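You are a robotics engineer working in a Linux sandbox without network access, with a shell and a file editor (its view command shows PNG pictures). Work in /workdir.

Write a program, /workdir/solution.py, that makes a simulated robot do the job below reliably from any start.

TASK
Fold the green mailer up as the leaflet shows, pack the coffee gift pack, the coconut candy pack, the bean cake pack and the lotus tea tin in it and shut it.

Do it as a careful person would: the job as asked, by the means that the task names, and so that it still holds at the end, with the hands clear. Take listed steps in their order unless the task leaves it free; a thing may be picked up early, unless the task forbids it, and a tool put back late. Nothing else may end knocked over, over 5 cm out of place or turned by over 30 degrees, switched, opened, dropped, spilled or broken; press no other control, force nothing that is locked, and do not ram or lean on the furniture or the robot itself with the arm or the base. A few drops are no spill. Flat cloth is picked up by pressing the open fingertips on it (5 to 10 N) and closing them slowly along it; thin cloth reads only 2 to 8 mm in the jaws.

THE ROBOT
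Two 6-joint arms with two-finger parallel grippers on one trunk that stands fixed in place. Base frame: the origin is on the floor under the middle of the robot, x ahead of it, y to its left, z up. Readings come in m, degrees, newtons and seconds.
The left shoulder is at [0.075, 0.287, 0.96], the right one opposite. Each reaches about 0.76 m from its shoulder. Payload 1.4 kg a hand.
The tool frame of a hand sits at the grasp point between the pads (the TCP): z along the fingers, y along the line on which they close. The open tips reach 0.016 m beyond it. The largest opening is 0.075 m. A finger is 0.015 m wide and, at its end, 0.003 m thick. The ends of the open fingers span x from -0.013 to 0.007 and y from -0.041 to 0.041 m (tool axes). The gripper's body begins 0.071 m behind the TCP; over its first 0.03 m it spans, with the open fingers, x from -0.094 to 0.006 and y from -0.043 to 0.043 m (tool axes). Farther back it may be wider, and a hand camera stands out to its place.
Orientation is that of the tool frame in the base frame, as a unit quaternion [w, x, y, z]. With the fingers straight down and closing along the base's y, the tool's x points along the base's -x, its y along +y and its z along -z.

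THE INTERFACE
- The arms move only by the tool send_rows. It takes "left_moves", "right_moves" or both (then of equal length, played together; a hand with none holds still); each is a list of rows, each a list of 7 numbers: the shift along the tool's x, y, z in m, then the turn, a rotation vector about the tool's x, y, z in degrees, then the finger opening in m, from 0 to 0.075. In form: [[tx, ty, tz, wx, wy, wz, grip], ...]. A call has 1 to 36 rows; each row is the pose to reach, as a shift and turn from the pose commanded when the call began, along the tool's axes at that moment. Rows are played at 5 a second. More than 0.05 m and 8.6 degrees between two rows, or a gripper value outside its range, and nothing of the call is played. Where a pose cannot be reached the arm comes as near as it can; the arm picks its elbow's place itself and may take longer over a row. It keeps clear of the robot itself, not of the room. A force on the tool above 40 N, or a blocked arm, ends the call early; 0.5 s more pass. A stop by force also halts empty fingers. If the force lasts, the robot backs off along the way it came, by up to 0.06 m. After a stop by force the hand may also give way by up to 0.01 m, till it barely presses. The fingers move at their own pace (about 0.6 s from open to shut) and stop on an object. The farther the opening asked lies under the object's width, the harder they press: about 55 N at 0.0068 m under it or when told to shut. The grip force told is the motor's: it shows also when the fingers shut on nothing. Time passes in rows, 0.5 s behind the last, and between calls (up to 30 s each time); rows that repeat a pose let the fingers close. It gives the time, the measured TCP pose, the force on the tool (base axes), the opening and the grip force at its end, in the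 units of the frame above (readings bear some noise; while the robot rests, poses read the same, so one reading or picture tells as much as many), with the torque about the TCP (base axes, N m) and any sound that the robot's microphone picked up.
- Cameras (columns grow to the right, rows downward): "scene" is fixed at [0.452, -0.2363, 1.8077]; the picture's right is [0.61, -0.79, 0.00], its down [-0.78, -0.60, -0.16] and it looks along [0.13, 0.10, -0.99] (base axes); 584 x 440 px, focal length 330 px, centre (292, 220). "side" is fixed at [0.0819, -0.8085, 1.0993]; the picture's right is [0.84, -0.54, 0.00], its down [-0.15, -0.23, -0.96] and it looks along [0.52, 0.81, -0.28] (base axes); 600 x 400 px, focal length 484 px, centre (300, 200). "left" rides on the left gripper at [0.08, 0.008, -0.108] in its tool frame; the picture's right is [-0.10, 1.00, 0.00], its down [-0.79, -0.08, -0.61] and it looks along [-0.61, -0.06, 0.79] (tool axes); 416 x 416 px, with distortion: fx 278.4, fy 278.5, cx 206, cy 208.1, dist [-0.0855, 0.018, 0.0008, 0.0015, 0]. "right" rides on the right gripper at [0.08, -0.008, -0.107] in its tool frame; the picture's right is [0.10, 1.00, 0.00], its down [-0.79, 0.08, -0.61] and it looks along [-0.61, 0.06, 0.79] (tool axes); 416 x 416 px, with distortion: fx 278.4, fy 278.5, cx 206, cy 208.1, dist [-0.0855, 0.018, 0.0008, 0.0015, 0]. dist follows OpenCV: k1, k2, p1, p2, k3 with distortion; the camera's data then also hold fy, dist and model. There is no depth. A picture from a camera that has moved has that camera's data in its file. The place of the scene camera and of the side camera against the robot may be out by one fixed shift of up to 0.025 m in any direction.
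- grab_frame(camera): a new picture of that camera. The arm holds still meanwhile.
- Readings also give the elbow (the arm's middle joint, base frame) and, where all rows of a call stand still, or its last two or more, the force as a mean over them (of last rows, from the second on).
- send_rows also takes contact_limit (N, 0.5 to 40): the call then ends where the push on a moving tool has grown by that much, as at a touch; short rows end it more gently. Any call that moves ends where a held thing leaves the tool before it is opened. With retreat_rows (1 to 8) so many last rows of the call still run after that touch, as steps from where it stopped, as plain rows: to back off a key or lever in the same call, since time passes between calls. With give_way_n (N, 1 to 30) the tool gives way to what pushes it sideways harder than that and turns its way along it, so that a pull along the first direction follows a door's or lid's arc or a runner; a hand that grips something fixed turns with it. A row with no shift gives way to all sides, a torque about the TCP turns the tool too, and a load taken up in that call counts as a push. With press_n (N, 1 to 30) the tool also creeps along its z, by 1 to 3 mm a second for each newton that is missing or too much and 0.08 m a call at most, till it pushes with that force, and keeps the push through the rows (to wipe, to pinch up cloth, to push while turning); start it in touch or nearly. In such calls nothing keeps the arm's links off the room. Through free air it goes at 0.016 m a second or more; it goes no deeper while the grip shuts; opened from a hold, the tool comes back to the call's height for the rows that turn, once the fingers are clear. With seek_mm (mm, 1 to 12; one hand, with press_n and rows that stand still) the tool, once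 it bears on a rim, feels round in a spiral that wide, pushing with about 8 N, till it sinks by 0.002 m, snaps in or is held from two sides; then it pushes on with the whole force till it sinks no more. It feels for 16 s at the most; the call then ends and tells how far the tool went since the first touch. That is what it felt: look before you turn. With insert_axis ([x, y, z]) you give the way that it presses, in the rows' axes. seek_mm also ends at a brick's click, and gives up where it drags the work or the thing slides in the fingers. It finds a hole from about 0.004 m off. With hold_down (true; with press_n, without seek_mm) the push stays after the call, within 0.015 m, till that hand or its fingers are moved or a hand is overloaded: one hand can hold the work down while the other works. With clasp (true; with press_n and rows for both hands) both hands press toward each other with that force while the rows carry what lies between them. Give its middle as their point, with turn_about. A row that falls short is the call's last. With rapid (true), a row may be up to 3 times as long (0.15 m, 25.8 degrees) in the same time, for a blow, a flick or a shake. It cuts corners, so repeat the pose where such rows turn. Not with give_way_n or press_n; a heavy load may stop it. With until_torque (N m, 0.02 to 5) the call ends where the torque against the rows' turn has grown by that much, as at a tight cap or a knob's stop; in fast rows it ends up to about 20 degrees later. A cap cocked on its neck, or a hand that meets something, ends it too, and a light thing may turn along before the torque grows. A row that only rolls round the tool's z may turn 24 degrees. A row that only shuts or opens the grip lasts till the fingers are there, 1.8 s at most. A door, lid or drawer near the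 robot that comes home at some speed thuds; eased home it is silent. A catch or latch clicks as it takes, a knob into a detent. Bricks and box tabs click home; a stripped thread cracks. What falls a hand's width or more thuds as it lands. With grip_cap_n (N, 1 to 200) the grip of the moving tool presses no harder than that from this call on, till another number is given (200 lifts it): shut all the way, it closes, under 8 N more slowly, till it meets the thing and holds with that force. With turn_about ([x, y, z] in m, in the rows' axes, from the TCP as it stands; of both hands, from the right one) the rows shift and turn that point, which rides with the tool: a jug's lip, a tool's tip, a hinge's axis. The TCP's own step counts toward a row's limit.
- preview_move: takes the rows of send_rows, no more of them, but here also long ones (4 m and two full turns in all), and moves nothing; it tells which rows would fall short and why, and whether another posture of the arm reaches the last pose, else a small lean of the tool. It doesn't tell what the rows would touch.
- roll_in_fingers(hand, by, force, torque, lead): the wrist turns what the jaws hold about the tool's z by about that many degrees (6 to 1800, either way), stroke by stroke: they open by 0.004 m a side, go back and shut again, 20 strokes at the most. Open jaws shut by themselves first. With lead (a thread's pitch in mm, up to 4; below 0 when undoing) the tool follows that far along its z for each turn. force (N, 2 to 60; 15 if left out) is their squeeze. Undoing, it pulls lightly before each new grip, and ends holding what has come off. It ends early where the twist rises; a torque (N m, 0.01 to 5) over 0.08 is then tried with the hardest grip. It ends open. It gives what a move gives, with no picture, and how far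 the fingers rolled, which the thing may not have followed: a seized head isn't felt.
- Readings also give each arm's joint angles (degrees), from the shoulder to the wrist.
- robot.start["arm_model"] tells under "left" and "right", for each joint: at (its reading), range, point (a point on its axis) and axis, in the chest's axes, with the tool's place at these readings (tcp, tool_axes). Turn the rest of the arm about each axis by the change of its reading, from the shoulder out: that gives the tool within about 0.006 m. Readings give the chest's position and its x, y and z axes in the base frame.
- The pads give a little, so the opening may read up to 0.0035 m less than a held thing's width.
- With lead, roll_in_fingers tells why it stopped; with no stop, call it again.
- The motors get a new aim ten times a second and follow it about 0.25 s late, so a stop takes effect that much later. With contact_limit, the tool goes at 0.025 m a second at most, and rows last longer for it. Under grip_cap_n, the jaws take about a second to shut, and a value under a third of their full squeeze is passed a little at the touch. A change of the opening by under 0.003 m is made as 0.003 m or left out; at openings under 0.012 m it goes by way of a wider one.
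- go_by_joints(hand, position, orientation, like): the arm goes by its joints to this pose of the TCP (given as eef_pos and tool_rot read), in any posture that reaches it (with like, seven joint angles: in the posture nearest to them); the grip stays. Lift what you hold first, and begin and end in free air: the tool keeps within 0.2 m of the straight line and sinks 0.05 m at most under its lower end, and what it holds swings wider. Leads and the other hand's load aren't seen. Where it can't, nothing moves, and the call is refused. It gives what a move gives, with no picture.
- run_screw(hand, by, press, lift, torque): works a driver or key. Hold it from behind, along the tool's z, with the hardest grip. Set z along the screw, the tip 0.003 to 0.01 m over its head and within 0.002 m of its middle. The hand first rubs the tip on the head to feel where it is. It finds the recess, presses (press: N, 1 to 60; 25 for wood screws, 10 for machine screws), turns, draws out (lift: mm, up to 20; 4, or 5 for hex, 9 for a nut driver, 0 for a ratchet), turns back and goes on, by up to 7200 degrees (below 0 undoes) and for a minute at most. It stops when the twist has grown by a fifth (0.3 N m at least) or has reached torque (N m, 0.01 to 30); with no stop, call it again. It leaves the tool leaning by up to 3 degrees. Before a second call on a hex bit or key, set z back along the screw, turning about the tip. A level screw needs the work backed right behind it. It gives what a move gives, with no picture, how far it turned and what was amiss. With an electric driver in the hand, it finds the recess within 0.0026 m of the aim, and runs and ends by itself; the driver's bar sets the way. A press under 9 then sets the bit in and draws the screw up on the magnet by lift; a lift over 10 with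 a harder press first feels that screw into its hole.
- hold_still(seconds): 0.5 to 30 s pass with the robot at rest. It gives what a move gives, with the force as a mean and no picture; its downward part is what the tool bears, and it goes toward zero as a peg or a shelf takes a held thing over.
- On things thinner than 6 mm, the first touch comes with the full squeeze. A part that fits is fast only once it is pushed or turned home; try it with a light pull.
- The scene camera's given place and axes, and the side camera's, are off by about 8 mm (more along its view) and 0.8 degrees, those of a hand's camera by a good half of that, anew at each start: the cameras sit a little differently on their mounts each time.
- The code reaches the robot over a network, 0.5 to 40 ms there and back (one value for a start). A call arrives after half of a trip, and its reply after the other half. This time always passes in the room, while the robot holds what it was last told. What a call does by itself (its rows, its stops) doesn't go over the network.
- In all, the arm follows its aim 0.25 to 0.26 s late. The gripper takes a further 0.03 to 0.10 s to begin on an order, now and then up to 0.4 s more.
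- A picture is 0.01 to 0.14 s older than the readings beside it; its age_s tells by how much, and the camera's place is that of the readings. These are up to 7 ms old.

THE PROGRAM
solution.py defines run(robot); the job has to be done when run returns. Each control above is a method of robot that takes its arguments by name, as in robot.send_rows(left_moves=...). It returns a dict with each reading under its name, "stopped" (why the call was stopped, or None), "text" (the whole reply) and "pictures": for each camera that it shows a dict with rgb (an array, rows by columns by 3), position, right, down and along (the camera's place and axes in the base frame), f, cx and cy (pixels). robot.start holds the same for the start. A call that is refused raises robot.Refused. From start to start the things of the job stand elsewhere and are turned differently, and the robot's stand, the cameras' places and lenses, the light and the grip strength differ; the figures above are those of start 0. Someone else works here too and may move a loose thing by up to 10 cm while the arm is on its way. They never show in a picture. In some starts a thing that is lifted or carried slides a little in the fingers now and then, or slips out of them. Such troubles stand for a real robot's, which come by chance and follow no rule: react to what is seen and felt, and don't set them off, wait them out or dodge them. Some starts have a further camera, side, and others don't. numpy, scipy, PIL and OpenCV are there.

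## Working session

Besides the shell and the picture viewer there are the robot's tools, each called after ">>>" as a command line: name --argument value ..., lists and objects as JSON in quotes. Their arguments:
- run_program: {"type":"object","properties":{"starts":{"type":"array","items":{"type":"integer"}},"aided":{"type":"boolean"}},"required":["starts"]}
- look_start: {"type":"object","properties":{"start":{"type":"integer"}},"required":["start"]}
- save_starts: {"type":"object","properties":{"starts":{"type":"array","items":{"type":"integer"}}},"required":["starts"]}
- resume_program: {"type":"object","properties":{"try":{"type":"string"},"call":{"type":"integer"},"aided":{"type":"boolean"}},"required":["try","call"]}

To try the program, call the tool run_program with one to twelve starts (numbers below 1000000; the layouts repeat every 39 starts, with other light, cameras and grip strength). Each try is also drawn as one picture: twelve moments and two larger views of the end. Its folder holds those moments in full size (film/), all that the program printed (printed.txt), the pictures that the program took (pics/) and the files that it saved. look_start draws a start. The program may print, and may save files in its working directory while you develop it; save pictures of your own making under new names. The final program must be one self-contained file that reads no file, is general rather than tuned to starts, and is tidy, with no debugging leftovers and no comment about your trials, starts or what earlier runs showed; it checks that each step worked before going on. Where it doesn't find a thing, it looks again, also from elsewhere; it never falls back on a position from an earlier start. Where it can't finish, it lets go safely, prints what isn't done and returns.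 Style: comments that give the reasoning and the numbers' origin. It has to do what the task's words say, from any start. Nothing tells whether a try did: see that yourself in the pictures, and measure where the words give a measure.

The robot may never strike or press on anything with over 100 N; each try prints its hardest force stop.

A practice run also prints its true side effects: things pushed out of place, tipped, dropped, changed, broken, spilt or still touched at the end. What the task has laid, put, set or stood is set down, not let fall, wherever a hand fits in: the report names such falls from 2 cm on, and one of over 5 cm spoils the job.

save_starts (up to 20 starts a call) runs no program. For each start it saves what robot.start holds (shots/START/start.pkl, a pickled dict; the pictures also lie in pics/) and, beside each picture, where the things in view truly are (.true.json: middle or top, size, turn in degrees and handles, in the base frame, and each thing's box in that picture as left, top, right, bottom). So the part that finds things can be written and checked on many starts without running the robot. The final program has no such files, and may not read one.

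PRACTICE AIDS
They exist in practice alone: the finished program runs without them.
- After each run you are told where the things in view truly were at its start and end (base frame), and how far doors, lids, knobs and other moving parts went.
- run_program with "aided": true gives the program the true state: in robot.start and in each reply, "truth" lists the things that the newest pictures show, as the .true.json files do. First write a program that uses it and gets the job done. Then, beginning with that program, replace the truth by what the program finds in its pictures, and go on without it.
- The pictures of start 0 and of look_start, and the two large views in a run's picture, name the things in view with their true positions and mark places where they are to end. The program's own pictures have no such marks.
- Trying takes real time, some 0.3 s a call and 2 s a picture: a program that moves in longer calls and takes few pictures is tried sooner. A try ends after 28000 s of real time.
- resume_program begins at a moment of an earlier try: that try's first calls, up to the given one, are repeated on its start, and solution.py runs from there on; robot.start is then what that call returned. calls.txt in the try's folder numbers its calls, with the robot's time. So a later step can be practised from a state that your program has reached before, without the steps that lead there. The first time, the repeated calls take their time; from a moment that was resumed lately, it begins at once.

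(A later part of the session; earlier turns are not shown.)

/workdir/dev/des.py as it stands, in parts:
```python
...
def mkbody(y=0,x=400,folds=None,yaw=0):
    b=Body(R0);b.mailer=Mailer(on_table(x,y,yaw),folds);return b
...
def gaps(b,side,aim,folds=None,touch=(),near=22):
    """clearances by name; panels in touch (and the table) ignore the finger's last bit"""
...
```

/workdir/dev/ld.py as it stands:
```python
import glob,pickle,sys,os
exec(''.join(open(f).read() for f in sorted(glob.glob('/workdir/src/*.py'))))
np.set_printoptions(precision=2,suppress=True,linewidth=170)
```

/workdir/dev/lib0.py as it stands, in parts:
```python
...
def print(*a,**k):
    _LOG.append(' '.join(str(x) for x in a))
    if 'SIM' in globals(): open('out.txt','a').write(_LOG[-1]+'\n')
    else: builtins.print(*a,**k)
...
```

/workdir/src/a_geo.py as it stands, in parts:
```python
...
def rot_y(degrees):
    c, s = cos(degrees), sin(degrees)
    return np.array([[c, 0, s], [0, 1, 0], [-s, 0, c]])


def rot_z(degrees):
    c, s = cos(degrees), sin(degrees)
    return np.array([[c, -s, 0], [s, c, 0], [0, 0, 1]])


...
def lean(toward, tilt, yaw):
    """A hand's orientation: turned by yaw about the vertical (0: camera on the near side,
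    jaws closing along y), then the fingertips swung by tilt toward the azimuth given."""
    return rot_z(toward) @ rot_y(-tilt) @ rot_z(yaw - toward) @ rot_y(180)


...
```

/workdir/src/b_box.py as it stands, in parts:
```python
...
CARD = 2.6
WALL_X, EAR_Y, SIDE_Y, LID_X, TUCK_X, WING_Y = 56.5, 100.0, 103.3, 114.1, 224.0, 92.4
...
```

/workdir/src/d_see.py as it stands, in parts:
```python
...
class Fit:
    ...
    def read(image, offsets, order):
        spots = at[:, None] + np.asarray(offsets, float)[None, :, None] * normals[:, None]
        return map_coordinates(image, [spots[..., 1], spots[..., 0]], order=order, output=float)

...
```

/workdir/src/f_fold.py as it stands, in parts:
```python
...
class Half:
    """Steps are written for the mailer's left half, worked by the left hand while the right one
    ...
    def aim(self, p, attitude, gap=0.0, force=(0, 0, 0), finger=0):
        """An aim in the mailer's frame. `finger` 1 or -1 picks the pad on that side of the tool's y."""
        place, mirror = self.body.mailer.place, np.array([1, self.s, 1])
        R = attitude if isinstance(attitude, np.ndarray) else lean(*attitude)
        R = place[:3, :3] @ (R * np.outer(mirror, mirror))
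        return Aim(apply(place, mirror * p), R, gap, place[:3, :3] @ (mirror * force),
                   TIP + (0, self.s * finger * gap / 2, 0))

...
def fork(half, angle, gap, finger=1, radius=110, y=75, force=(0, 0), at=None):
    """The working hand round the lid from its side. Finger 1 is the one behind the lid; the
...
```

```bash
cd /workdir
cat > dev/d3.py <<'E'
exec(open('/workdir/dev/des.py').read())
def pinchaim(half,a,rise,r=115,y=72,gap=0):
    R=rot_y(-a)@rot_z(-rise)@lean(-90,90,0)
    return half.aim(np.array([WALL_X,y,CARD/2])+rot_y(-a)@(r,0,0),R,gap)
for y in (-144,-70,0):
  for psi in (0,12,24):
    b=mkbody(y,390,{},psi);H=Half(b,'left');o=[]
    for a,rise in ((30,12),(45,12),(60,15),(90,20),(115,24),(135,30),(140,33)):
        g,_=gaps(b,'left',pinchaim(H,a,rise),{'back':a},touch=('lid','wing'))
        o.append('%d:r%.0f d%.0f t%.0f'%(a,g['room'],g['deck'],g['table']))
    g,_=gaps(b,'left',pinchaim(H,90,20,y=165,gap=60),{'back':90});o.append('out r%.0f'%g['room'])
    g,_=gaps(b,'left',pinchaim(H,135,30,y=160,r=160,gap=60),{'back':135});o.append('out135 r%.0f d%.0f'%(g['room'],g['deck']))
    for a,at in((0,(178,160,9)),(0,(172,75,5)),(20,None),(50,None)):
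        g,_=gaps(b,'left',fork(H,a,75,at=at));o.append('f%d r%.0f'%(a,g['room']))
    print(y,psi,' | '.join(o))
E
python3 dev/d3.py
```

```text
-144 0 30:r-4 d120 t10 | 45:r13 d155 t22 | 60:r18 d180 t38 | 90:r33 d184 t61 | 115:r42 d104 t64 | 135:r20 d24 t58 | 140:r15 d4 t56 | out r24 | out135 r14 d20 | f0 r31 | f0 r20 | f20 r30 | f50 r23
-144 12 30:r18 d159 t10 | 45:r22 d178 t22 | 60:r27 d185 t38 | 90:r45 d148 t61 | 115:r33 d66 t64 | 135:r19 d-5 t58 | 140:r16 d-23 t56 | out r35 | out135 r11 d-6 | f0 r38 | f0 r46 | f20 r40 | f50 r34
-144 24 30:r22 d164 t10 | 45:r25 d160 t22 | 60:r33 d153 t38 | 90:r37 d103 t61 | 115:r30 d38 t64 | 135:r24 d-16 t58 | 140:r25 d-25 t56 | out r25 | out135 r17 d-26 | f0 r36 | f0 r40 | f20 r25 | f50 r20
-70 0 30:r-5 d130 t11 | 45:r7 d170 t22 | 60:r12 d194 t38 | 90:r26 d193 t61 | 115:r37 d104 t64 | 135:r13 d17 t58 | 140:r5 d-4 t56 | out r19 | out135 r6 d23 | f0 r26 | f0 r32 | f20 r23 | f50 r16
-70 12 30:r11 d175 t10 | 45:r15 d188 t22 | 60:r20 d193 t38 | 90:r36 d150 t61 | 115:r28 d61 t64 | 135:r7 d-11 t58 | 140:r3 d-29 t56 | out r26 | out135 r-2 d-6 | f0 r31 | f0 r39 | f20 r32 | f50 r26
-70 24 30:r20 d171 t10 | 45:r25 d165 t22 | 60:r30 d156 t38 | 90:r35 d100 t61 | 115:r23 d33 t64 | 135:r11 d-17 t58 | 140:r10 d-27 t56 | out r20 | out135 r1 d-26 | f0 r39 | f0 r41 | f20 r25 | f50 r19
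0 0 30:r-67 d136 t19 | 45:r-8 d143 t22 | 60:r10 d190 t38 | 90:r20 d206 t61 | 115:r31 d110 t64 | 135:r11 d14 t58 | 140:r-1 d-10 t56 | out r18 | out135 r5 d34 | f0 r23 | f0 r27 | f20 r17 | f50 r9
0 12 30:r4 d181 t10 | 45:r8 d199 t22 | 60:r13 d207 t38 | 90:r28 d158 t61 | 115:r21 d61 t64 | 135:r-3 d-16 t58 | 140:r-11 d-29 t56 | out r19 | out135 r-10 d-6 | f0 r26 | f0 r33 | f20 r24 | f50 r17
0 24 30:r11 d177 t10 | 45:r15 d171 t22 | 60:r21 d163 t38 | 90:r30 d102 t61 | 115:r14 d30 t64 | 135:r-4 d-18 t58 | 140:r-7 d-28 t56 | out r22 | out135 r-31 d-26 | f0 r31 | f0 r40 | f20 r30 | f50 r23
```

```bash
cd /workdir; wc -l src/*.py dev/*.py; cat src/f_fold.py
```

```text
   167 src/a_geo.py
    69 src/b_box.py
   268 src/c_body.py
   181 src/d_see.py
   135 src/e_cal.py
   232 src/f_fold.py
     7 dev/build.py
    18 dev/c1.py
    68 dev/c2.py
     9 dev/c3.py
     7 dev/c4.py
    31 dev/c5.py
    27 dev/colfit.py
    36 dev/colfit2.py
    10 dev/d1.py
    10 dev/d2.py
    15 dev/d3.py
    53 dev/des.py
    53 dev/dry.py
    22 dev/e1.py
    26 dev/e10.py
    30 dev/e2.py
    15 dev/e3.py
    10 dev/e4.py
    17 dev/e5.py
    40 dev/e6.py
    44 dev/e7.py
    38 dev/e8.py
    21 dev/e9.py
    20 dev/fake.py
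    76 dev/flat.py
    19 dev/g1.py
    91 dev/harness.py
    34 dev/kcal.py
     3 dev/ld.py
   173 dev/lib0.py
    10 dev/mk.py
    14 dev/mont.py
    49 dev/rect.py
     8 dev/showavg.py
    16 dev/stiff.py
    11 dev/t1.py
    15 dev/tips.py
    12 dev/ws.py
    25 dev/x1.py
    15 dev/x2.py
    17 dev/x3.py
     6 dev/x4.py
    35 dev/x5.py
    40 dev/x6.py
    30 dev/x7.py
    24 dev/x8.py
  2402 total

# ---------------------------------------------------------------- folding

class Half:
    """Steps are written for the mailer's left half, worked by the left hand while the right one
    holds; this mirrors them for the other half."""

    def __init__(self, body, side):
        self.body, self.side, self.s = body, side, SIGN[side]
        self.worker, self.holder = body.arms[side], body.other(side)

    def aim(self, p, attitude, gap=0.0, force=(0, 0, 0), finger=0):
        """An aim in the mailer's frame. `finger` 1 or -1 picks the pad on that side of the tool's y."""
        place, mirror = self.body.mailer.place, np.array([1, self.s, 1])
        R = attitude if isinstance(attitude, np.ndarray) else lean(*attitude)
        R = place[:3, :3] @ (R * np.outer(mirror, mirror))
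        return Aim(apply(place, mirror * p), R, gap, place[:3, :3] @ (mirror * force),
                   TIP + (0, self.s * finger * gap / 2, 0))

    def reached(self, arm):
        """Where the point that an arm last aimed with now is, in the mailer's frame."""
        return apply(inverse(self.body.mailer.place), arm.here(arm.aim.tip).p) * (1, self.s, 1)

    def move(self, work=None, hold=None, **how):
        ways = {arm.side: way for arm, way in ((self.worker, work), (self.holder, hold)) if way}
        return self.body.move(**ways, **how)

    def travel(self, work=None, hold=None):
        for arm, aim in ((self.holder, hold), (self.worker, work)):
            if aim and not self.body.travel(**{arm.side: aim}):
                return False
        return True


def observe(body, cameras=('scene',), **folds):
    """Brings the mailer's place, and the creases named with their spreads, up to date."""
    folds = {name.replace('_', ' '): spread for name, spread in folds.items()}
    pictures = [body.look(camera) for camera in cameras]
    fit = Fit(pictures, body.mailer, place=(6, 2), folds=folds, pixels=8)
    if not agrees(fit, 60):
        fit = Fit(pictures, search(pictures[0], body.mailer, 130, range(-40, 41, 3)), place=(6, 2), folds=folds)
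    body.mailer = fit.mailer
    return fit


def touch_down(aim, force):
    """Aims that bring a fingertip down on a spot and load it. The last millimetres go slowly,
    since a quicker landing is read as a blow."""
    return [aim.but((0, 0, z)) for z in (8, 4.5, 2, 0)] + [aim.but(force=(0, 0, -1.5)), aim.but(force=(0, 0, -force))]


def square_up(body, target, spot=None):
    """Drags the blank with both hands, pressing on two spots, until it lies square at the target."""
    for _ in range(8):
        start = body.mailer.place
        angle, shift = yaw_of(inverse(start) @ target), (target - start)[:3, 3]
        if abs(angle) < 2.5 and np.abs(shift).max() < 9:
            return
        x, y = spot or (np.clip(420 - start[0, 3], 0, 150), 75)
        spots = {side: np.array([x, y * s, CARD + 1]) for side, s in SIGN.items()}
        share = min(1, 80 / max(np.linalg.norm(apply(target, p) - apply(start, p)) for p in spots.values()))
        goal = pose(start[:3, 3] + share * shift, start[:3, :3] @ rot_z(share * angle))
        above, down, drag, up = {}, {}, {}, {}
        for side, p in spots.items():
            # Card grips the table about as well as the fingertips grip card: it follows by 70 %.
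            way = apply(goal, p) - apply(start, p)
            way = way / 0.7 + 4 * unit(way)
            first = Aim(apply(start, p) - 0.15 * way, lean(-90 * SIGN[side], 32, 0), 0)
            last, pull = first.but(way), 2.5 * (unit(way) - UP)
            above[side], down[side] = first.but((0, 0, 25)), touch_down(first, 2.5)
            drag[side] = [first.but(force=pull), last.but(force=pull), last.but(force=-2.5 * UP)]
            up[side] = [last, last.but((0, 0, 25))]
        for side in SIGN:
            body.travel(**{side: above[side]})
        if body.move(**down) and body.move(step=12, **drag):
            body.mailer.place = goal
        body.move(**up)
        observe(body)
        check('slid')
    raise Failed('the blank does not slide square')


def press(half, p, attitude, gap=0.0, force=12):
    """The holding hand pins the card to the table with its fingertips."""
    spot = half.aim((*p, CARD + 1), attitude, gap)
    half.travel(hold=spot.but((0, 0, 28)))
    half.move(hold=touch_down(spot, force))


def let_go(half, away=(0, 0, 30)):
    light = half.holder.aim.but(force=(0, 0, 0))
    away = half.aim(away, (0, 0, 0)).p - half.body.mailer.place[:3, 3]
    half.move(hold=[light.but(force=-2 * UP), light, light.but(10 * UP), light.but(away)], step=25)


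def lift_flap(half, edge, outward, radius, attitude, angle, push=6, finger=1, gap=60):
    """Raises a flap that lies flat on the table. Nothing gets under it, so a pad is pressed against
    its cut edge and takes the edge up by friction, far enough for the crease to keep a bend."""
    edge, outward = np.array([*edge, 0.0]), np.array([*outward, 0.0])

    def pad(out, z, inward=0.0, up=0.0):
        return half.aim(edge + out * outward + z * UP, attitude, gap, up * UP - inward * outward, finger)

    def reached():
        at = half.reached(half.worker)
        return (at - edge) @ outward, at[2]

    half.travel(pad(8, 30))
    half.move([pad(8, z) for z in (9, 6, 4, 2)] + [pad(8, 2, 0, -1)], rest=1)
    low = reached()[1]
    # A tip that slides quickly over the table rises and misses the edge.
    half.move([pad(7, low, 0, -1.5), pad(0, low, 2, -1.5), pad(-1, low, 4, -1.5), pad(-1, low, push + 1, -1.5)],
              step=1.3, rest=1)
    centre = reached()[0] - radius
    check('edge z %.1f out %.1f' % (low, centre + radius))
    half.move([pad(centre + radius * cos(a), low + radius * sin(a), push * cos(0.6 * a) + min(1, a / 10) * sin(0.6 * a),
                   min(1, a / 10) * cos(0.6 * a) - push * sin(0.6 * a)) for a in (0, *range(2, angle + 1, 4))], step=5)
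    check('lifted')
    out, z = reached()
    half.move([half.worker.aim.but(force=(0, 0, 0)), pad(out + 15, z + 5), pad(15, z + 15)], step=12)


def between(table, at):
    """Reads a row of numbers off a table {key: row} between its keys."""
    return tuple(np.interp(at, list(table), column) for column in zip(*table.values()))


def fork(half, angle, gap, finger=1, radius=110, y=75, force=(0, 0), at=None):
    """The working hand round the lid from its side. Finger 1 is the one behind the lid; the
    force is given toward the robot and downward."""
    roll, rise = between({0: (0, -10), 20: (5, -6), 50: (35, 5), 70: (62, 15), 85: (85, 20), 115: (115, 24),
                          135: (135, 30)}, angle)
    R = rot_y(-roll) @ rot_z(-rise) @ lean(-90, np.interp(angle, (0, 20, 50, 80), (66, 75, 82, 90)), 0)
    lid = rot_y(-angle)
    p = np.array([WALL_X, y, CARD / 2]) + lid @ (radius, 0, -finger * CARD / 2)
    return half.aim(p if at is None else at, R, gap, (-force[0], 0, -force[1]), finger)


def fold_back_wall(half):
    press(half, (180, -40), (25, 35, 20), force=9)
    lift_flap(half, (180, 140), (0, 1), 140 - WING_Y, (-13, 35, 0), 42)
    let_go(half)
    check('wing')
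    press(half, (-10, -30), (30, 38, 60), force=10)
    half.travel(fork(half, 0, OPEN, at=(178, 160, 30)))
    half.move([fork(half, 0, OPEN, at=(178, y, z)) for y, z in ((155, 9), (150, 5.5), (145, 3.5))], step=12)
    half.move([fork(half, 0, OPEN, at=p) for p in ((178, 110, 3.5), (172, 75, 5))], step=6)
    check('under')
    half.move([fork(half, a, np.interp(a, (20, 80), (OPEN, 20))) for a in range(5, 91, 5)], step=15)
    check('raised')


def over_back(half):
    half.move([fork(half, 90, 0, force=(1, 0))], rest=2)
    half.move([fork(half, 90, 0, force=(1, 8))])
    let_go(half, (-20, -40, 50))
    park(half.body, half.holder.side)
    check('pinched')
    for k in (105, 120, 135):
        half.move([fork(half, a, 0, force=between({90: (1, 8), 105: (0.5, 7), 120: (0, 5), 135: (0, 4)}, a)) for a in range(k - 10, k + 1, 5)], step=15, rest=k // 135)
        check('%d gap %.1f' % (k, half.worker.gap))
    check('over')


def press_back_wall(half):
    def on(angle, force=0.0, off=0.0):
        p = np.array([WALL_X, -30, CARD / 2 + 2]) + rot_y(-angle) @ (46, 0, -CARD / 2 - off)
        return half.aim(p, rot_y(12) @ lean(90, 25, 70), 0, rot_y(-angle - 15) @ (0, 0, force))
    half.body.mailer.folds['back'] = 135
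    half.travel(hold=on(130, 0, 25))
    half.move(hold=[on(130, 0, 5), on(138, 2)], step=6)
    half.move([fork(half, 140, OPEN)], rest=2)
    check('opened')
    for a, f in ((140, 4), (145, 7), (150, 10), (155, 13), (160, 17)):
        half.move(hold=[on(a, f)], step=3, rest=1)
        check('press %d %d' % (a, f))
    half.move(hold=[on(145), on(130, 0, 5), on(130, 0, 30)], step=8)
    park(half.body, half.holder.side)
    check('pressed')


def ease_back(half):
    half.move([fork(half, a, 0, force=(0, 4)) for a in range(130, 69, -10)] + [fork(half, 70, 0)], step=15)
    half.move([fork(half, 70, 30, 0)], rest=1)
    half.body.mailer.folds['back'] = 75
    check('eased')


def fold_front_wall(half):
    """`half` has the hand that is round the lid as its holder."""
    other = Half(half.body, half.holder.side)

    def behind(angle, radial=0.0, push=2.0, off=0.0):
        """The near pad on the wall's edge, its tip a little lower; past 115 degrees the tip is on the face."""
        forward, y, depth = between({10: (20, 25, 20), 25: (15, 25, 18), 45: (0, 35, 14), 75: (-25, 55, 10), 130: (-25, 55, 9),
                                     160: (-10, 55, 9)}, angle)
        along, inward = rot_y(angle) @ (-1, 0, 0), rot_y(angle) @ UP
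        down = rot_y(min(-forward, 25) + max(0, angle - 115)) @ -UP
        p = np.array([-WALL_X, y, CARD / 2]) + (LID_X - WALL_X) * along - (CARD / 2 + off) * inward + depth * down
        p[2] += np.interp(angle, (115, 150), (0, 4))
        return half.aim(p, rot_y(-forward) @ lean(-90, 38, -90), 30, push * inward - radial * along, finger=-1)

    prop = half.aim((-105, 25, 7), rot_y(-20) @ lean(-90, 38, -90), 30, finger=-1)
    half.travel(half.aim((-126, 25, 15), rot_y(-5) @ lean(-90, 38, -90), 30, finger=-1))
    for k in (60, 50, 40, 30):
        other.move([fork(other, a, 40, -1, radius=105 + a / 4) for a in (k + 5, k)], step=8)
        check('tip %d' % k)
    half.move([prop], step=10)
    check('prop')
    other.move([fork(other, a, 40, -1, radius=100) for a in range(35, 76, 5)], step=8)
    check('landed')
    other.move([fork(other, 78, 40, -1, radius=95, y=155)], step=15)
    check('left')
    half.body.mailer.folds['back'] = 75
    spot = half.aim((0, -15, CARD + 1), (50, 50, 0))
    half.travel(hold=spot.but((0, 0, 35)))
    half.move(hold=[spot.but((0, 0, 15))] + touch_down(spot, 8))
    check('held')
    for k in (40, 55, 75):
        half.move([behind(a, 2 + a / 30) for a in range(k - 10 - 5 * (k == 75), k + 1, 5)], step=6)
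        check('up %d' % k)
    let_go(half, (0, -25, 45))
    park(half.body, half.holder.side)
    check('alone')
    for k in (95,115,135):
        half.move([behind(a, 5) for a in range(k-15, k+1, 5)], step=6)
        check('over %d'%k)
    for a,f in((140,4),(145,7),(150,10),(155,13),(160,16)):
        half.move([behind(a, f/2, f)], step=3, rest=1);check('press %d %d'%(a,f))
    half.move([behind(150, 0, 0)] + [behind(a, 0, 0, 4) for a in range(140, 64, -10)], step=12)
    half.move([half.worker.aim.but((-10, 0, 30))])
    check('front')
```

```bash
cd /workdir; cat src/c_body.py; cat dev/x8.py; cat dev/harness.py
```

```text
# ---------------------------------------------------------------- moving

# Stiffness of the joints in N m / rad, found by pressing on the table. A push is made by
# commanding each joint beyond its place by torque / stiffness.
STIFFNESS = np.array([80.0, 80.0, 80.0, 10.0, 10.0, 10.0])
# An arm counts as blocked when it trails its command by some 100 mm, which limits a push.
MOST_GIVE = 80.0
# Each joint rests this far short of its command (friction; for the first also play in the gear).
LAG = np.radians([0.25, 0.38, 0.27, 0.24, 0.25, 0.22])
PLAY = np.radians([0.13, 0, 0, 0, 0, 0])
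# How far the links give under load unseen by the motors, per N m; fitted to hand-camera pictures.
FLEX = np.radians([0.0, 0.05, 0.08, 0.4, 1.0, 0.0])
# The same fit puts the shoulders this far off their nominal place (mm, then radians).
USUAL_SEAT = np.array([3.0, 1.0, -3.0, 0.0, -0.0213, 0.0])
TIP = np.array([0.0, 0.0, 16.0])
OPEN = 75.0
# Balls (x, y, z, radius in the tool frame) that cover the hand; a finger's y counts from its pad.
FINGER_BALLS = np.array([[0, 1, 11, 6], [-3, 2, 0, 8], [-3, 3, -13, 9], [-19, 3, -14, 10], [-7, 7, -32, 13],
                         [-35, 7, -34, 14], [-58, 10, -52, 16], [-10, 10, -52, 16]], float)
HAND_BALLS = np.array([[x, y, -80, 27] for x in (-16, -44, -72) for y in (-22, 22)]
                      + [[-44, 0, -120, 35], [-44, 0, -166, 35], [88, 0, -122, 20], [50, 0, -125, 14],
                         [15, 0, -125, 14]], float)
# The robot's own deck, seen in the scene camera: it reaches out to here and is this high.
DECK_X, DECK_Z = 170.0, 900.0


def ball_gap(a, b):
    return (np.linalg.norm(a[:, None, :3] - b[None, :, :3], axis=2) - a[:, None, 3] - b[None, :, 3]).min()


class Aim:
    """A wish for one hand: its point `tip` at p, turned to R, pushing with `force`."""

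    def __init__(self, p, R, gap, force=(0, 0, 0), tip=TIP):
        self.p, self.R, self.gap = np.array(p, float), R, float(gap)
        self.force, self.tip = np.array(force, float), np.array(tip, float)

    def tool(self):
        return pose(self.p - self.R @ self.tip, self.R)

    def but(self, shift=(0, 0, 0), **changes):
        new = Aim(self.p + shift, self.R, self.gap, self.force, self.tip)
        for name, value in changes.items():
            setattr(new, name, value if name == 'gap' else np.array(value, float))
        return new

    def toward(self, other, t):
        start = apply(self.tool(), other.tip)
        return Aim(start + t * (other.p - start), self.R @ turn(t * turn_vector(self.R.T @ other.R)),
                   self.gap + t * (other.gap - self.gap), self.force + t * (other.force - self.force), other.tip)


def seat_pose(seat):
    return pose(SHOULDER_Z * UP) @ nudge(seat) @ pose(-SHOULDER_Z * UP)


class Arm:
    """One arm's readings, its last command, and what is known of its errors."""

    def __init__(self, side, reply):
        self.side = side
        self.seat = seat_pose(USUAL_SEAT)
        self.offsets = np.zeros(6)      # true joint angles less the read ones
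        self.mount = np.eye(4)          # how the hand's camera sits off its given place
        self.heading = np.zeros(6)      # the way each joint last turned, -1 to 1
        self.note(reply)
        self.gap_command = min(OPEN, self.gap)
        self.aim = Aim((0, 0, 0), np.eye(3), 0)
        self.lose_track()

    def note(self, reply):
        self.read = pose(np.array(reply[self.side + '_eef_pos']) * 1000,
                         from_quaternion(reply[self.side + '_tool_rot']))
        self.q_read = solve(self.side, self.read)[0]
        self.gap = reply[self.side + '_finger_gap'] * 1000

    def lose_track(self):
        """After a call was cut short, the robot's command is only known to be near the reading."""
        self.command, self.q_motor, self.exact = self.read, self.q_read, False
        self.aim = self.here(self.aim.tip)

    def loaded_joints(self):
        """The read joint angles with the links' give added, but not yet the offsets."""
        weight = torques(self.side, self.q_read, TIP, np.zeros(3))[0]
        return self.q_read + FLEX * (weight - STIFFNESS * (self.q_motor - self.q_read)) - PLAY * self.heading

    def joints(self):
        return self.loaded_joints() + self.offsets

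    def tool(self):
        return self.seat @ forward(self.side, self.joints())

    def here(self, tip=TIP):
        T = self.tool()
        return Aim(apply(T, tip), T[:3, :3], self.gap_command, tip=tip)

    def solve(self, aim):
        """True joint angles for an aim, the motors' angles that bring it about, and the room left."""
        q, room = solve(self.side, inverse(self.seat) @ aim.tool())
        weight, push = torques(self.side, q, aim.tip, aim.force)
        give = np.linalg.norm((forward(self.side, q + push / STIFFNESS) - forward(self.side, q))[:3, 3])
        push = push * MOST_GIVE / max(give, MOST_GIVE)
        motor = q - self.offsets - FLEX * (weight - push) + push / STIFFNESS
        return q, motor, min(room + 3, solve(self.side, forward(self.side, motor))[1])

    def balls(self, q=None, gap=None):
        """Balls that cover the arm from the elbow on."""
        T, axes, joints = chain(self.side, self.joints() if q is None else q)
        finger = FINGER_BALLS + (0, (self.gap if gap is None else gap) / 2, 0, 0)
        hand = np.vstack([finger, finger * (1, -1, 1, 1), HAND_BALLS])
        hand[:, :3] = apply(T, hand[:, :3])
        forearm = [[*(joints[3] + t * (joints[2] - joints[3])), 38] for t in (0, 0.25, 0.5, 0.75, 1)]
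        balls = np.vstack([hand, forearm, [*(joints[4] - 55 * axes[4]), 35]])
        balls[:, :3] = apply(self.seat, balls[:, :3])
        return balls

    def track(self, motors, gaps):
        """Rows through these motor angles: split to a row's limits, and ahead by the joints' lag."""
        rows = []
        for motor, gap in zip(motors, gaps):
            start = self.q_motor
            step = inverse(forward(self.side, start)) @ forward(self.side, motor)
            parts = math.ceil(max(np.linalg.norm(step[:3, 3]) / 38, np.linalg.norm(turn_vector(step[:3, :3])) / 0.11,
                                  1e-6))
            self.heading = np.clip(self.heading + (motor - start) / 0.003, -1, 1)
            rows += [(forward(self.side, start + (motor - start) * (i + 1) / parts + LAG * self.heading), gap)
                     for i in range(parts)]
            self.q_motor = motor
        return rows


class Body:
    """Both arms: turns aims into rows and keeps track of what was commanded."""

    def __init__(self, robot):
        self.robot = robot
        self.arms = {side: Arm(side, robot.start) for side in SIGN}
        self.mailer = None
        self.reply = robot.start
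        self.scene_mount = np.eye(4)
        self.casts = dict.fromkeys(('scene', 'left', 'right'), (0.0, 0.0, 0.0))

    def look(self, camera):
        data = self.robot.grab_frame(camera=camera)['pictures'][camera]
        if camera == 'scene':
            return Picture(data, given_camera(data) @ self.scene_mount, self.casts[camera], (0.5, 0.02))
        arm = self.arms[camera]
        place = arm.tool() @ inverse(arm.read) @ given_camera(data) @ arm.mount
        return Picture(data, place, self.casts[camera], (1.0, 0.25))

    def other(self, side):
        return self.arms['left' if side == 'right' else 'right']

    def note(self, reply):
        self.reply = reply
        for arm in self.arms.values():
            arm.note(reply)

    def play(self, tracks, **options):
        """Plays lists of (pose, gap) commands, one list a hand. False if they were cut short."""
        count = max(map(len, tracks.values()))
        tracks = {side: track + track[-1:] * (count - len(track)) for side, track in tracks.items()}
        for first in range(0, count, 36):
            moves = {}
            for side, track in tracks.items():
                back = inverse(self.arms[side].command)
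                moves[side + '_moves'] = [
                    [*map(float, (back @ T)[:3, 3] / 1000), *map(float, np.degrees(turn_vector((back @ T)[:3, :3]))),
                     min(max(gap, 0.0), OPEN) / 1000] for T, gap in track[first:first + 36]]
            self.note(self.robot.send_rows(**moves, **options))
            short = any('out of reach' in key for key in self.reply)
            for side, track in tracks.items():
                arm = self.arms[side]
                arm.command, arm.gap_command = track[first:first + 36][-1]
                if short or self.reply['stopped']:
                    arm.lose_track()
            if short or self.reply['stopped']:
                return False
        return True

    def move(self, step=20.0, swing=7.0, rest=0, options=None, **ways):
        """Moves the hands in straight lines through their aims, by `step` mm or `swing` degrees a row."""
        plans = {}
        for side, way in ways.items():
            arm, aims = self.arms[side], []
            for goal in way:
                start = aims[-1] if aims else arm.aim
                count = math.ceil(max(np.linalg.norm(goal.p - apply(start.tool(), goal.tip)) / step,
                                      math.degrees(np.linalg.norm(turn_vector(start.R.T @ goal.R))) / swing,
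                                      np.linalg.norm(goal.force - start.force) / 8, 1e-6) - 1e-7)
                aims += [start.toward(goal, (i + 1) / count) for i in range(count)]
            _, motors, rooms = zip(*map(arm.solve, aims))
            if min(rooms) < 0:
                raise Failed(f'the {side} hand cannot reach where it is needed')
            plans[side] = motors, aims
        return self.follow(plans, rest, options or {})

    def follow(self, plans, rest, options):
        tracks = {}
        for side, (motors, aims) in plans.items():
            rows = self.arms[side].track(motors, [aim.gap for aim in aims])
            tracks[side] = rows + rows[-1:] * rest
            self.arms[side].aim = aims[-1]
        return self.play(tracks, **options)

    def clearance(self, side, q, gap, frames, others):
        """How far an arm at these true joint angles stays from everything it should not touch."""
        mine = self.arms[side].balls(q, gap)
        centres, radii = mine[:, :3], mine[:, 3]
        deck = np.hypot(np.maximum(centres[:, 0] - DECK_X, 0), np.maximum(centres[:, 2] - DECK_Z, 0))
        gaps = [(centres[:, 2] - radii).min() - TABLE - 10, (deck - radii).min(), ball_gap(mine, others) - 15]
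        if frames is not None:
            gaps.append((panel_gaps(frames, centres) - radii).min())
        return min(gaps)

    def route(self, side, goal, gap):
        """True joint angles that lead to the goal through free air, by way of random higher
        postures if the direct way is barred. Near both ends only their own clearance is asked."""
        start = self.arms[side].joints()
        frames = self.mailer and np.array(list(self.mailer.frames().values()))
        others = self.other(side).balls()
        ends = [(q, self.clearance(side, q, gap, frames, others)) for q in (start, goal)]

        def free(a, b):
            for t in np.linspace(0, 1, 2 + int(np.abs(b - a).max() / 0.04))[1:]:
                q = a + t * (b - a)
                wanted = min([25.0] + [room - 2 + 25 * np.abs(q - end).max() for end, room in ends])
                if self.clearance(side, q, gap, frames, others) < wanted:
                    return False
            return True

        if free(start, goal):
            return []
        random = np.random.default_rng(0)
        for attempt in range(400):
            spread = 0.1 + attempt / 400
            stops = []
            for t in ((0.5,), (0.1, 0.9))[attempt % 2]:
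                lift = random.uniform(0, spread)
                q = start + (t + random.normal(0, 0.15)) * (goal - start) + random.normal(0, spread / 3, 6)
                stops.append(np.clip(q + lift * np.array([0, -1, 0, 1, 0, 0]), LIMITS[:, 0] + 0.1, LIMITS[:, 1] - 0.1))
            if all(free(a, b) for a, b in zip([start] + stops, stops + [goal])):
                return stops
        raise Failed(f'the {side} hand finds no free way')

    def travel(self, rest=0, **goals):
        """Takes hands through free air to their aims, by the joints."""
        plans = {}
        for side, aim in goals.items():
            arm = self.arms[side]
            q, motor, room = arm.solve(aim)
            if room < 0:
                raise Failed(f'the {side} hand cannot reach where it is needed')
            stops = [arm.q_motor] + [stop + motor - q for stop in self.route(side, q, aim.gap)] + [motor]
            motors = [a + t * (b - a) for a, b in zip(stops, stops[1:])
                      for t in np.linspace(0, 1, 2 + int(np.abs(b - a).max() / 0.35))[1:]]
            plans[side] = motors, [aim] * len(motors)
        if not self.follow(plans, rest, {}):
            return False
        for side in goals:
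            arm = self.arms[side]
            if not arm.exact:   # rows are relative; only this call takes a pose as it is
                self.note(self.robot.go_by_joints(hand=side, position=list(map(float, arm.command[:3, 3] / 1000)),
                                                  orientation=to_quaternion(arm.command[:3, :3])))
                arm.exact = True
        return True

def facing(f, side=35):
    return rot_y(-f) @ lean(-90, side, -90)
def experiment(spy):
    b=begin(spy,'/workdir/runs/041_start17/state_over.pkl')
    half=Half(b,'left')
    G.update(cams='scene',cp=('done',))
    check('start')
    for F in (8,12,16):
        half.move([fork(half,135,0,force=(0,F))],rest=3);check('down %d'%F)
    b.look('scene');st=true_state(spy)[1];a0=st.get('back',135)
    b.mailer.place=inverse(G['gauge'])@true_place(spy);b.mailer.place[2,3]=TABLE;b.mailer.folds['back']=a0
    O=Half(b,'right')
    def on(a,F=0,off=0,slant=10):
        p=np.array([WALL_X,20,CARD/2])+rot_y(-a)@(51,0,-4.5-off)
        return O.aim(p,facing(0,22),0,rot_y(-a-min(slant,180-a))@UP*F)
    O.travel(on(a0,0,30));O.move([on(a0,0,4),on(a0,2),on(a0+2,7)],step=5,rest=1);check('second')
    A=half.worker.aim
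    half.move([A.but(force=(0,0,-2))]);half.move([A.but(force=(0,0,0),gap=OPEN,tip=TIP)],rest=3);check('opened')
    half.move([half.worker.aim.but((0,90,25))],step=15);check('out')
    for a,F in ((142,9),(147,12),(153,15),(160,19),(166,23),(170,27)):
        O.move([on(a,F)],step=3,rest=2);check('press %d %d'%(a,F))
    check('pressed','scene side')
    O.move([on(160,10),on(145,4),on(130,1),on(115,0,6),on(115,0,6).but((60,-20,60))],step=10,rest=2)
    check('done','scene side')

# ======== dev harness ========
import pickle, time, builtins, os, traceback, copy
np.set_printoptions(precision=1, suppress=True, linewidth=170)
def log(*a):
    open('out.txt', 'a').write(' '.join(str(x) for x in a) + '\n')
SHORT = {'front wall': 'front', 'back wall': 'back', 'lid': 'lid'}
for _s in SIGN:
    for _a, _b in (('front ear', 'front ear'), ('back ear', 'back ear'), ('outer wall', 'outer'), ('wall top', 'top'), ('inner wall', 'inner'), ('lid wing', 'wing')):
        SHORT[f'{_s} {_a}'] = f'{_s} {_b}'
class Spy:
    """records every call"""
    def __init__(s, robot):
        s.r = robot; s.start = robot.start; s.Refused = robot.Refused; s.n = 0; s.truth = robot.start.get('truth'); s.rec = []; s.t0 = time.time(); s.clock = robot.start['clock']; s.npic = 0
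    def __getattr__(s, name):
        f = getattr(s.r, name)
        def call(**kw):
            r = f(**kw); s.n += 1
            if r.get('truth'): s.truth = r['truth']
            s.clock = r.get('clock', s.clock)
            if name == 'grab_frame': s.npic += 1
            for k, v in r.items():
                if 'out of reach' in k or 'sound' in k or 'hear' in k or (k == 'stopped' and v): log('   !!', s.n, k[:30], str(v)[:200])
            return r
        return call
def true_state(spy):
    out = {}; box = None
    for t in spy.truth or []:
        n = t['name']
        if n == 'green mailer': box = t
        elif 'now' in t: out[SHORT.get(n[13:], n[13:])] = t['now']
    return box, out
def true_place(spy):
    box, _ = true_state(spy)
    return on_table(box['centre'][0] * 1e3, box['centre'][1] * 1e3, box['yaw'] + 90)
def state(spy):
    box, f = true_state(spy)
    s = ' '.join('%s=%.0f' % (''.join(w[0] for w in k.split()) if ' ' in k else k, v) for k, v in f.items() if abs(v) > 0.7)
    if box: s += ' box(%.0f %.0f %.0f y%.0f t%.0f)' % (box['centre'][0] * 1e3, box['centre'][1] * 1e3, box['centre'][2] * 1e3 - 721, (box['yaw'] + 270) % 360 - 180, box['tilt'])
    return s
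def variant(tag):
    for i in range(99):
        try: os.makedirs(f'/tmp/lock_{tag}_{i}'); return i
        except FileExistsError: pass
def run(robot):
    spy = Spy(robot)
    try: experiment(spy)
    except SystemExit: pass
    except Exception: log(traceback.format_exc()[-900:])
    log('end: calls', spy.n, 'pics', spy.npic, 'clock', spy.clock, 'real %.0f' % (time.time() - spy.t0))
G = {}
def check(tag='', cam=None):
    b = G['b']; spy = b.robot
    for c in (cam or G.get('cams') or '').split(): spy.grab_frame(camera=c)
    I = inverse(b.mailer.place)
    log('%3d %4.0fs' % (spy.n, spy.clock), tag, '|', *['%s%s' % (h[0], np.round(apply(I, a.here(a.aim.tip).p)).astype(int)) for h, a in b.arms.items() if np.linalg.norm(a.aim.p[:2] - b.mailer.place[:2, 3]) < 330], '|', state(spy),
        '| est(%.0f %.0f y%.1f)' % (*(G['gauge'] @ b.mailer.place)[:2, 3], yaw_of(G['gauge'] @ b.mailer.place)))
    if tag in G.get('cp', ()): checkpoint(tag.replace(' ', '_'))
    if G.get('guard') and true_state(spy)[0] and apart(true_place(spy), G['gauge'] @ b.mailer.place) > G['guard']: log('GUARD'); raise SystemExit
def dump_state(b):
    return dict(arms={h: {k: (v.__dict__ if k == 'aim' else v) for k, v in a.__dict__.items()} for h, a in b.arms.items()}, place=b.mailer.place, folds=b.mailer.folds,
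                rest={k: v for k, v in b.__dict__.items() if k not in ('robot', 'arms', 'mailer', 'reply')}, gauge=G.get('gauge'), n=b.robot.n, extra=G.get('extra'))
def load_state(b, S, cal_only=False):
    for h, a in b.arms.items():
        for k, v in S['arms'][h].items():
            if k == 'aim': v = Aim(**v)
            if not cal_only or k in ('seat', 'offsets', 'mount'): setattr(a, k, v)
        if cal_only: a.aim = a.here()
    b.mailer = Mailer(S['place'], S['folds']); b.__dict__.update(S['rest']); G['gauge'] = S['gauge']; G['extra'] = S.get('extra')
    if not cal_only: b.robot.n = S['n']
def checkpoint(name):
    b = G['b']; pickle.dump(dump_state(b), open(f'state_{name}.pkl', 'wb')); log('checkpoint', name, 'call', b.robot.n)
def begin(spy, resume=None):
    b = G['b'] = Body(spy)
    if resume:
        load_state(b, pickle.load(open(resume, 'rb'))); return b
    key = '/workdir/dev/cal/%.4f_%.4f_%.4f.pkl' % (*spy.start['left_eef_pos'][:2], spy.start['pictures']['scene']['rgb'].mean())
    G['goods'] = [t for t in spy.truth if 'mailer' not in t['name']]
    if os.path.exists(key):
        load_state(b, pickle.load(open(key, 'rb')), True); park(b)
    else:
        B = true_place(spy); calibrate(b); G['gauge'] = pose((B - b.mailer.place)[:3, 3]); pickle.dump(dump_state(b), open(key, 'wb'))
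        log('gauge', G['gauge'][:2, 3], '%.1f' % (yaw_of(B) - yaw_of(b.mailer.place)))
    return b
def true_folds(b, names=None):
    b.look('scene'); f = true_state(b.robot)[1]
    b.mailer.folds.update({k: v for k, v in f.items() if k in b.mailer.folds})
def true_mid(spy):
    L=pickle.load(open('/workdir/dev/layouts.pkl','rb'));c=[t for t in spy.start['truth'] if t['name']=='green mailer'][0]['centre']
    l=min(L.values(),key=lambda l:np.hypot(l['green mailer'][0]-c[0]*1e3,l['green mailer'][1]-c[1]*1e3))
    return (l['coffee gift pack'][1]-40+l['coconut candy pack'][1]+33)/2
```

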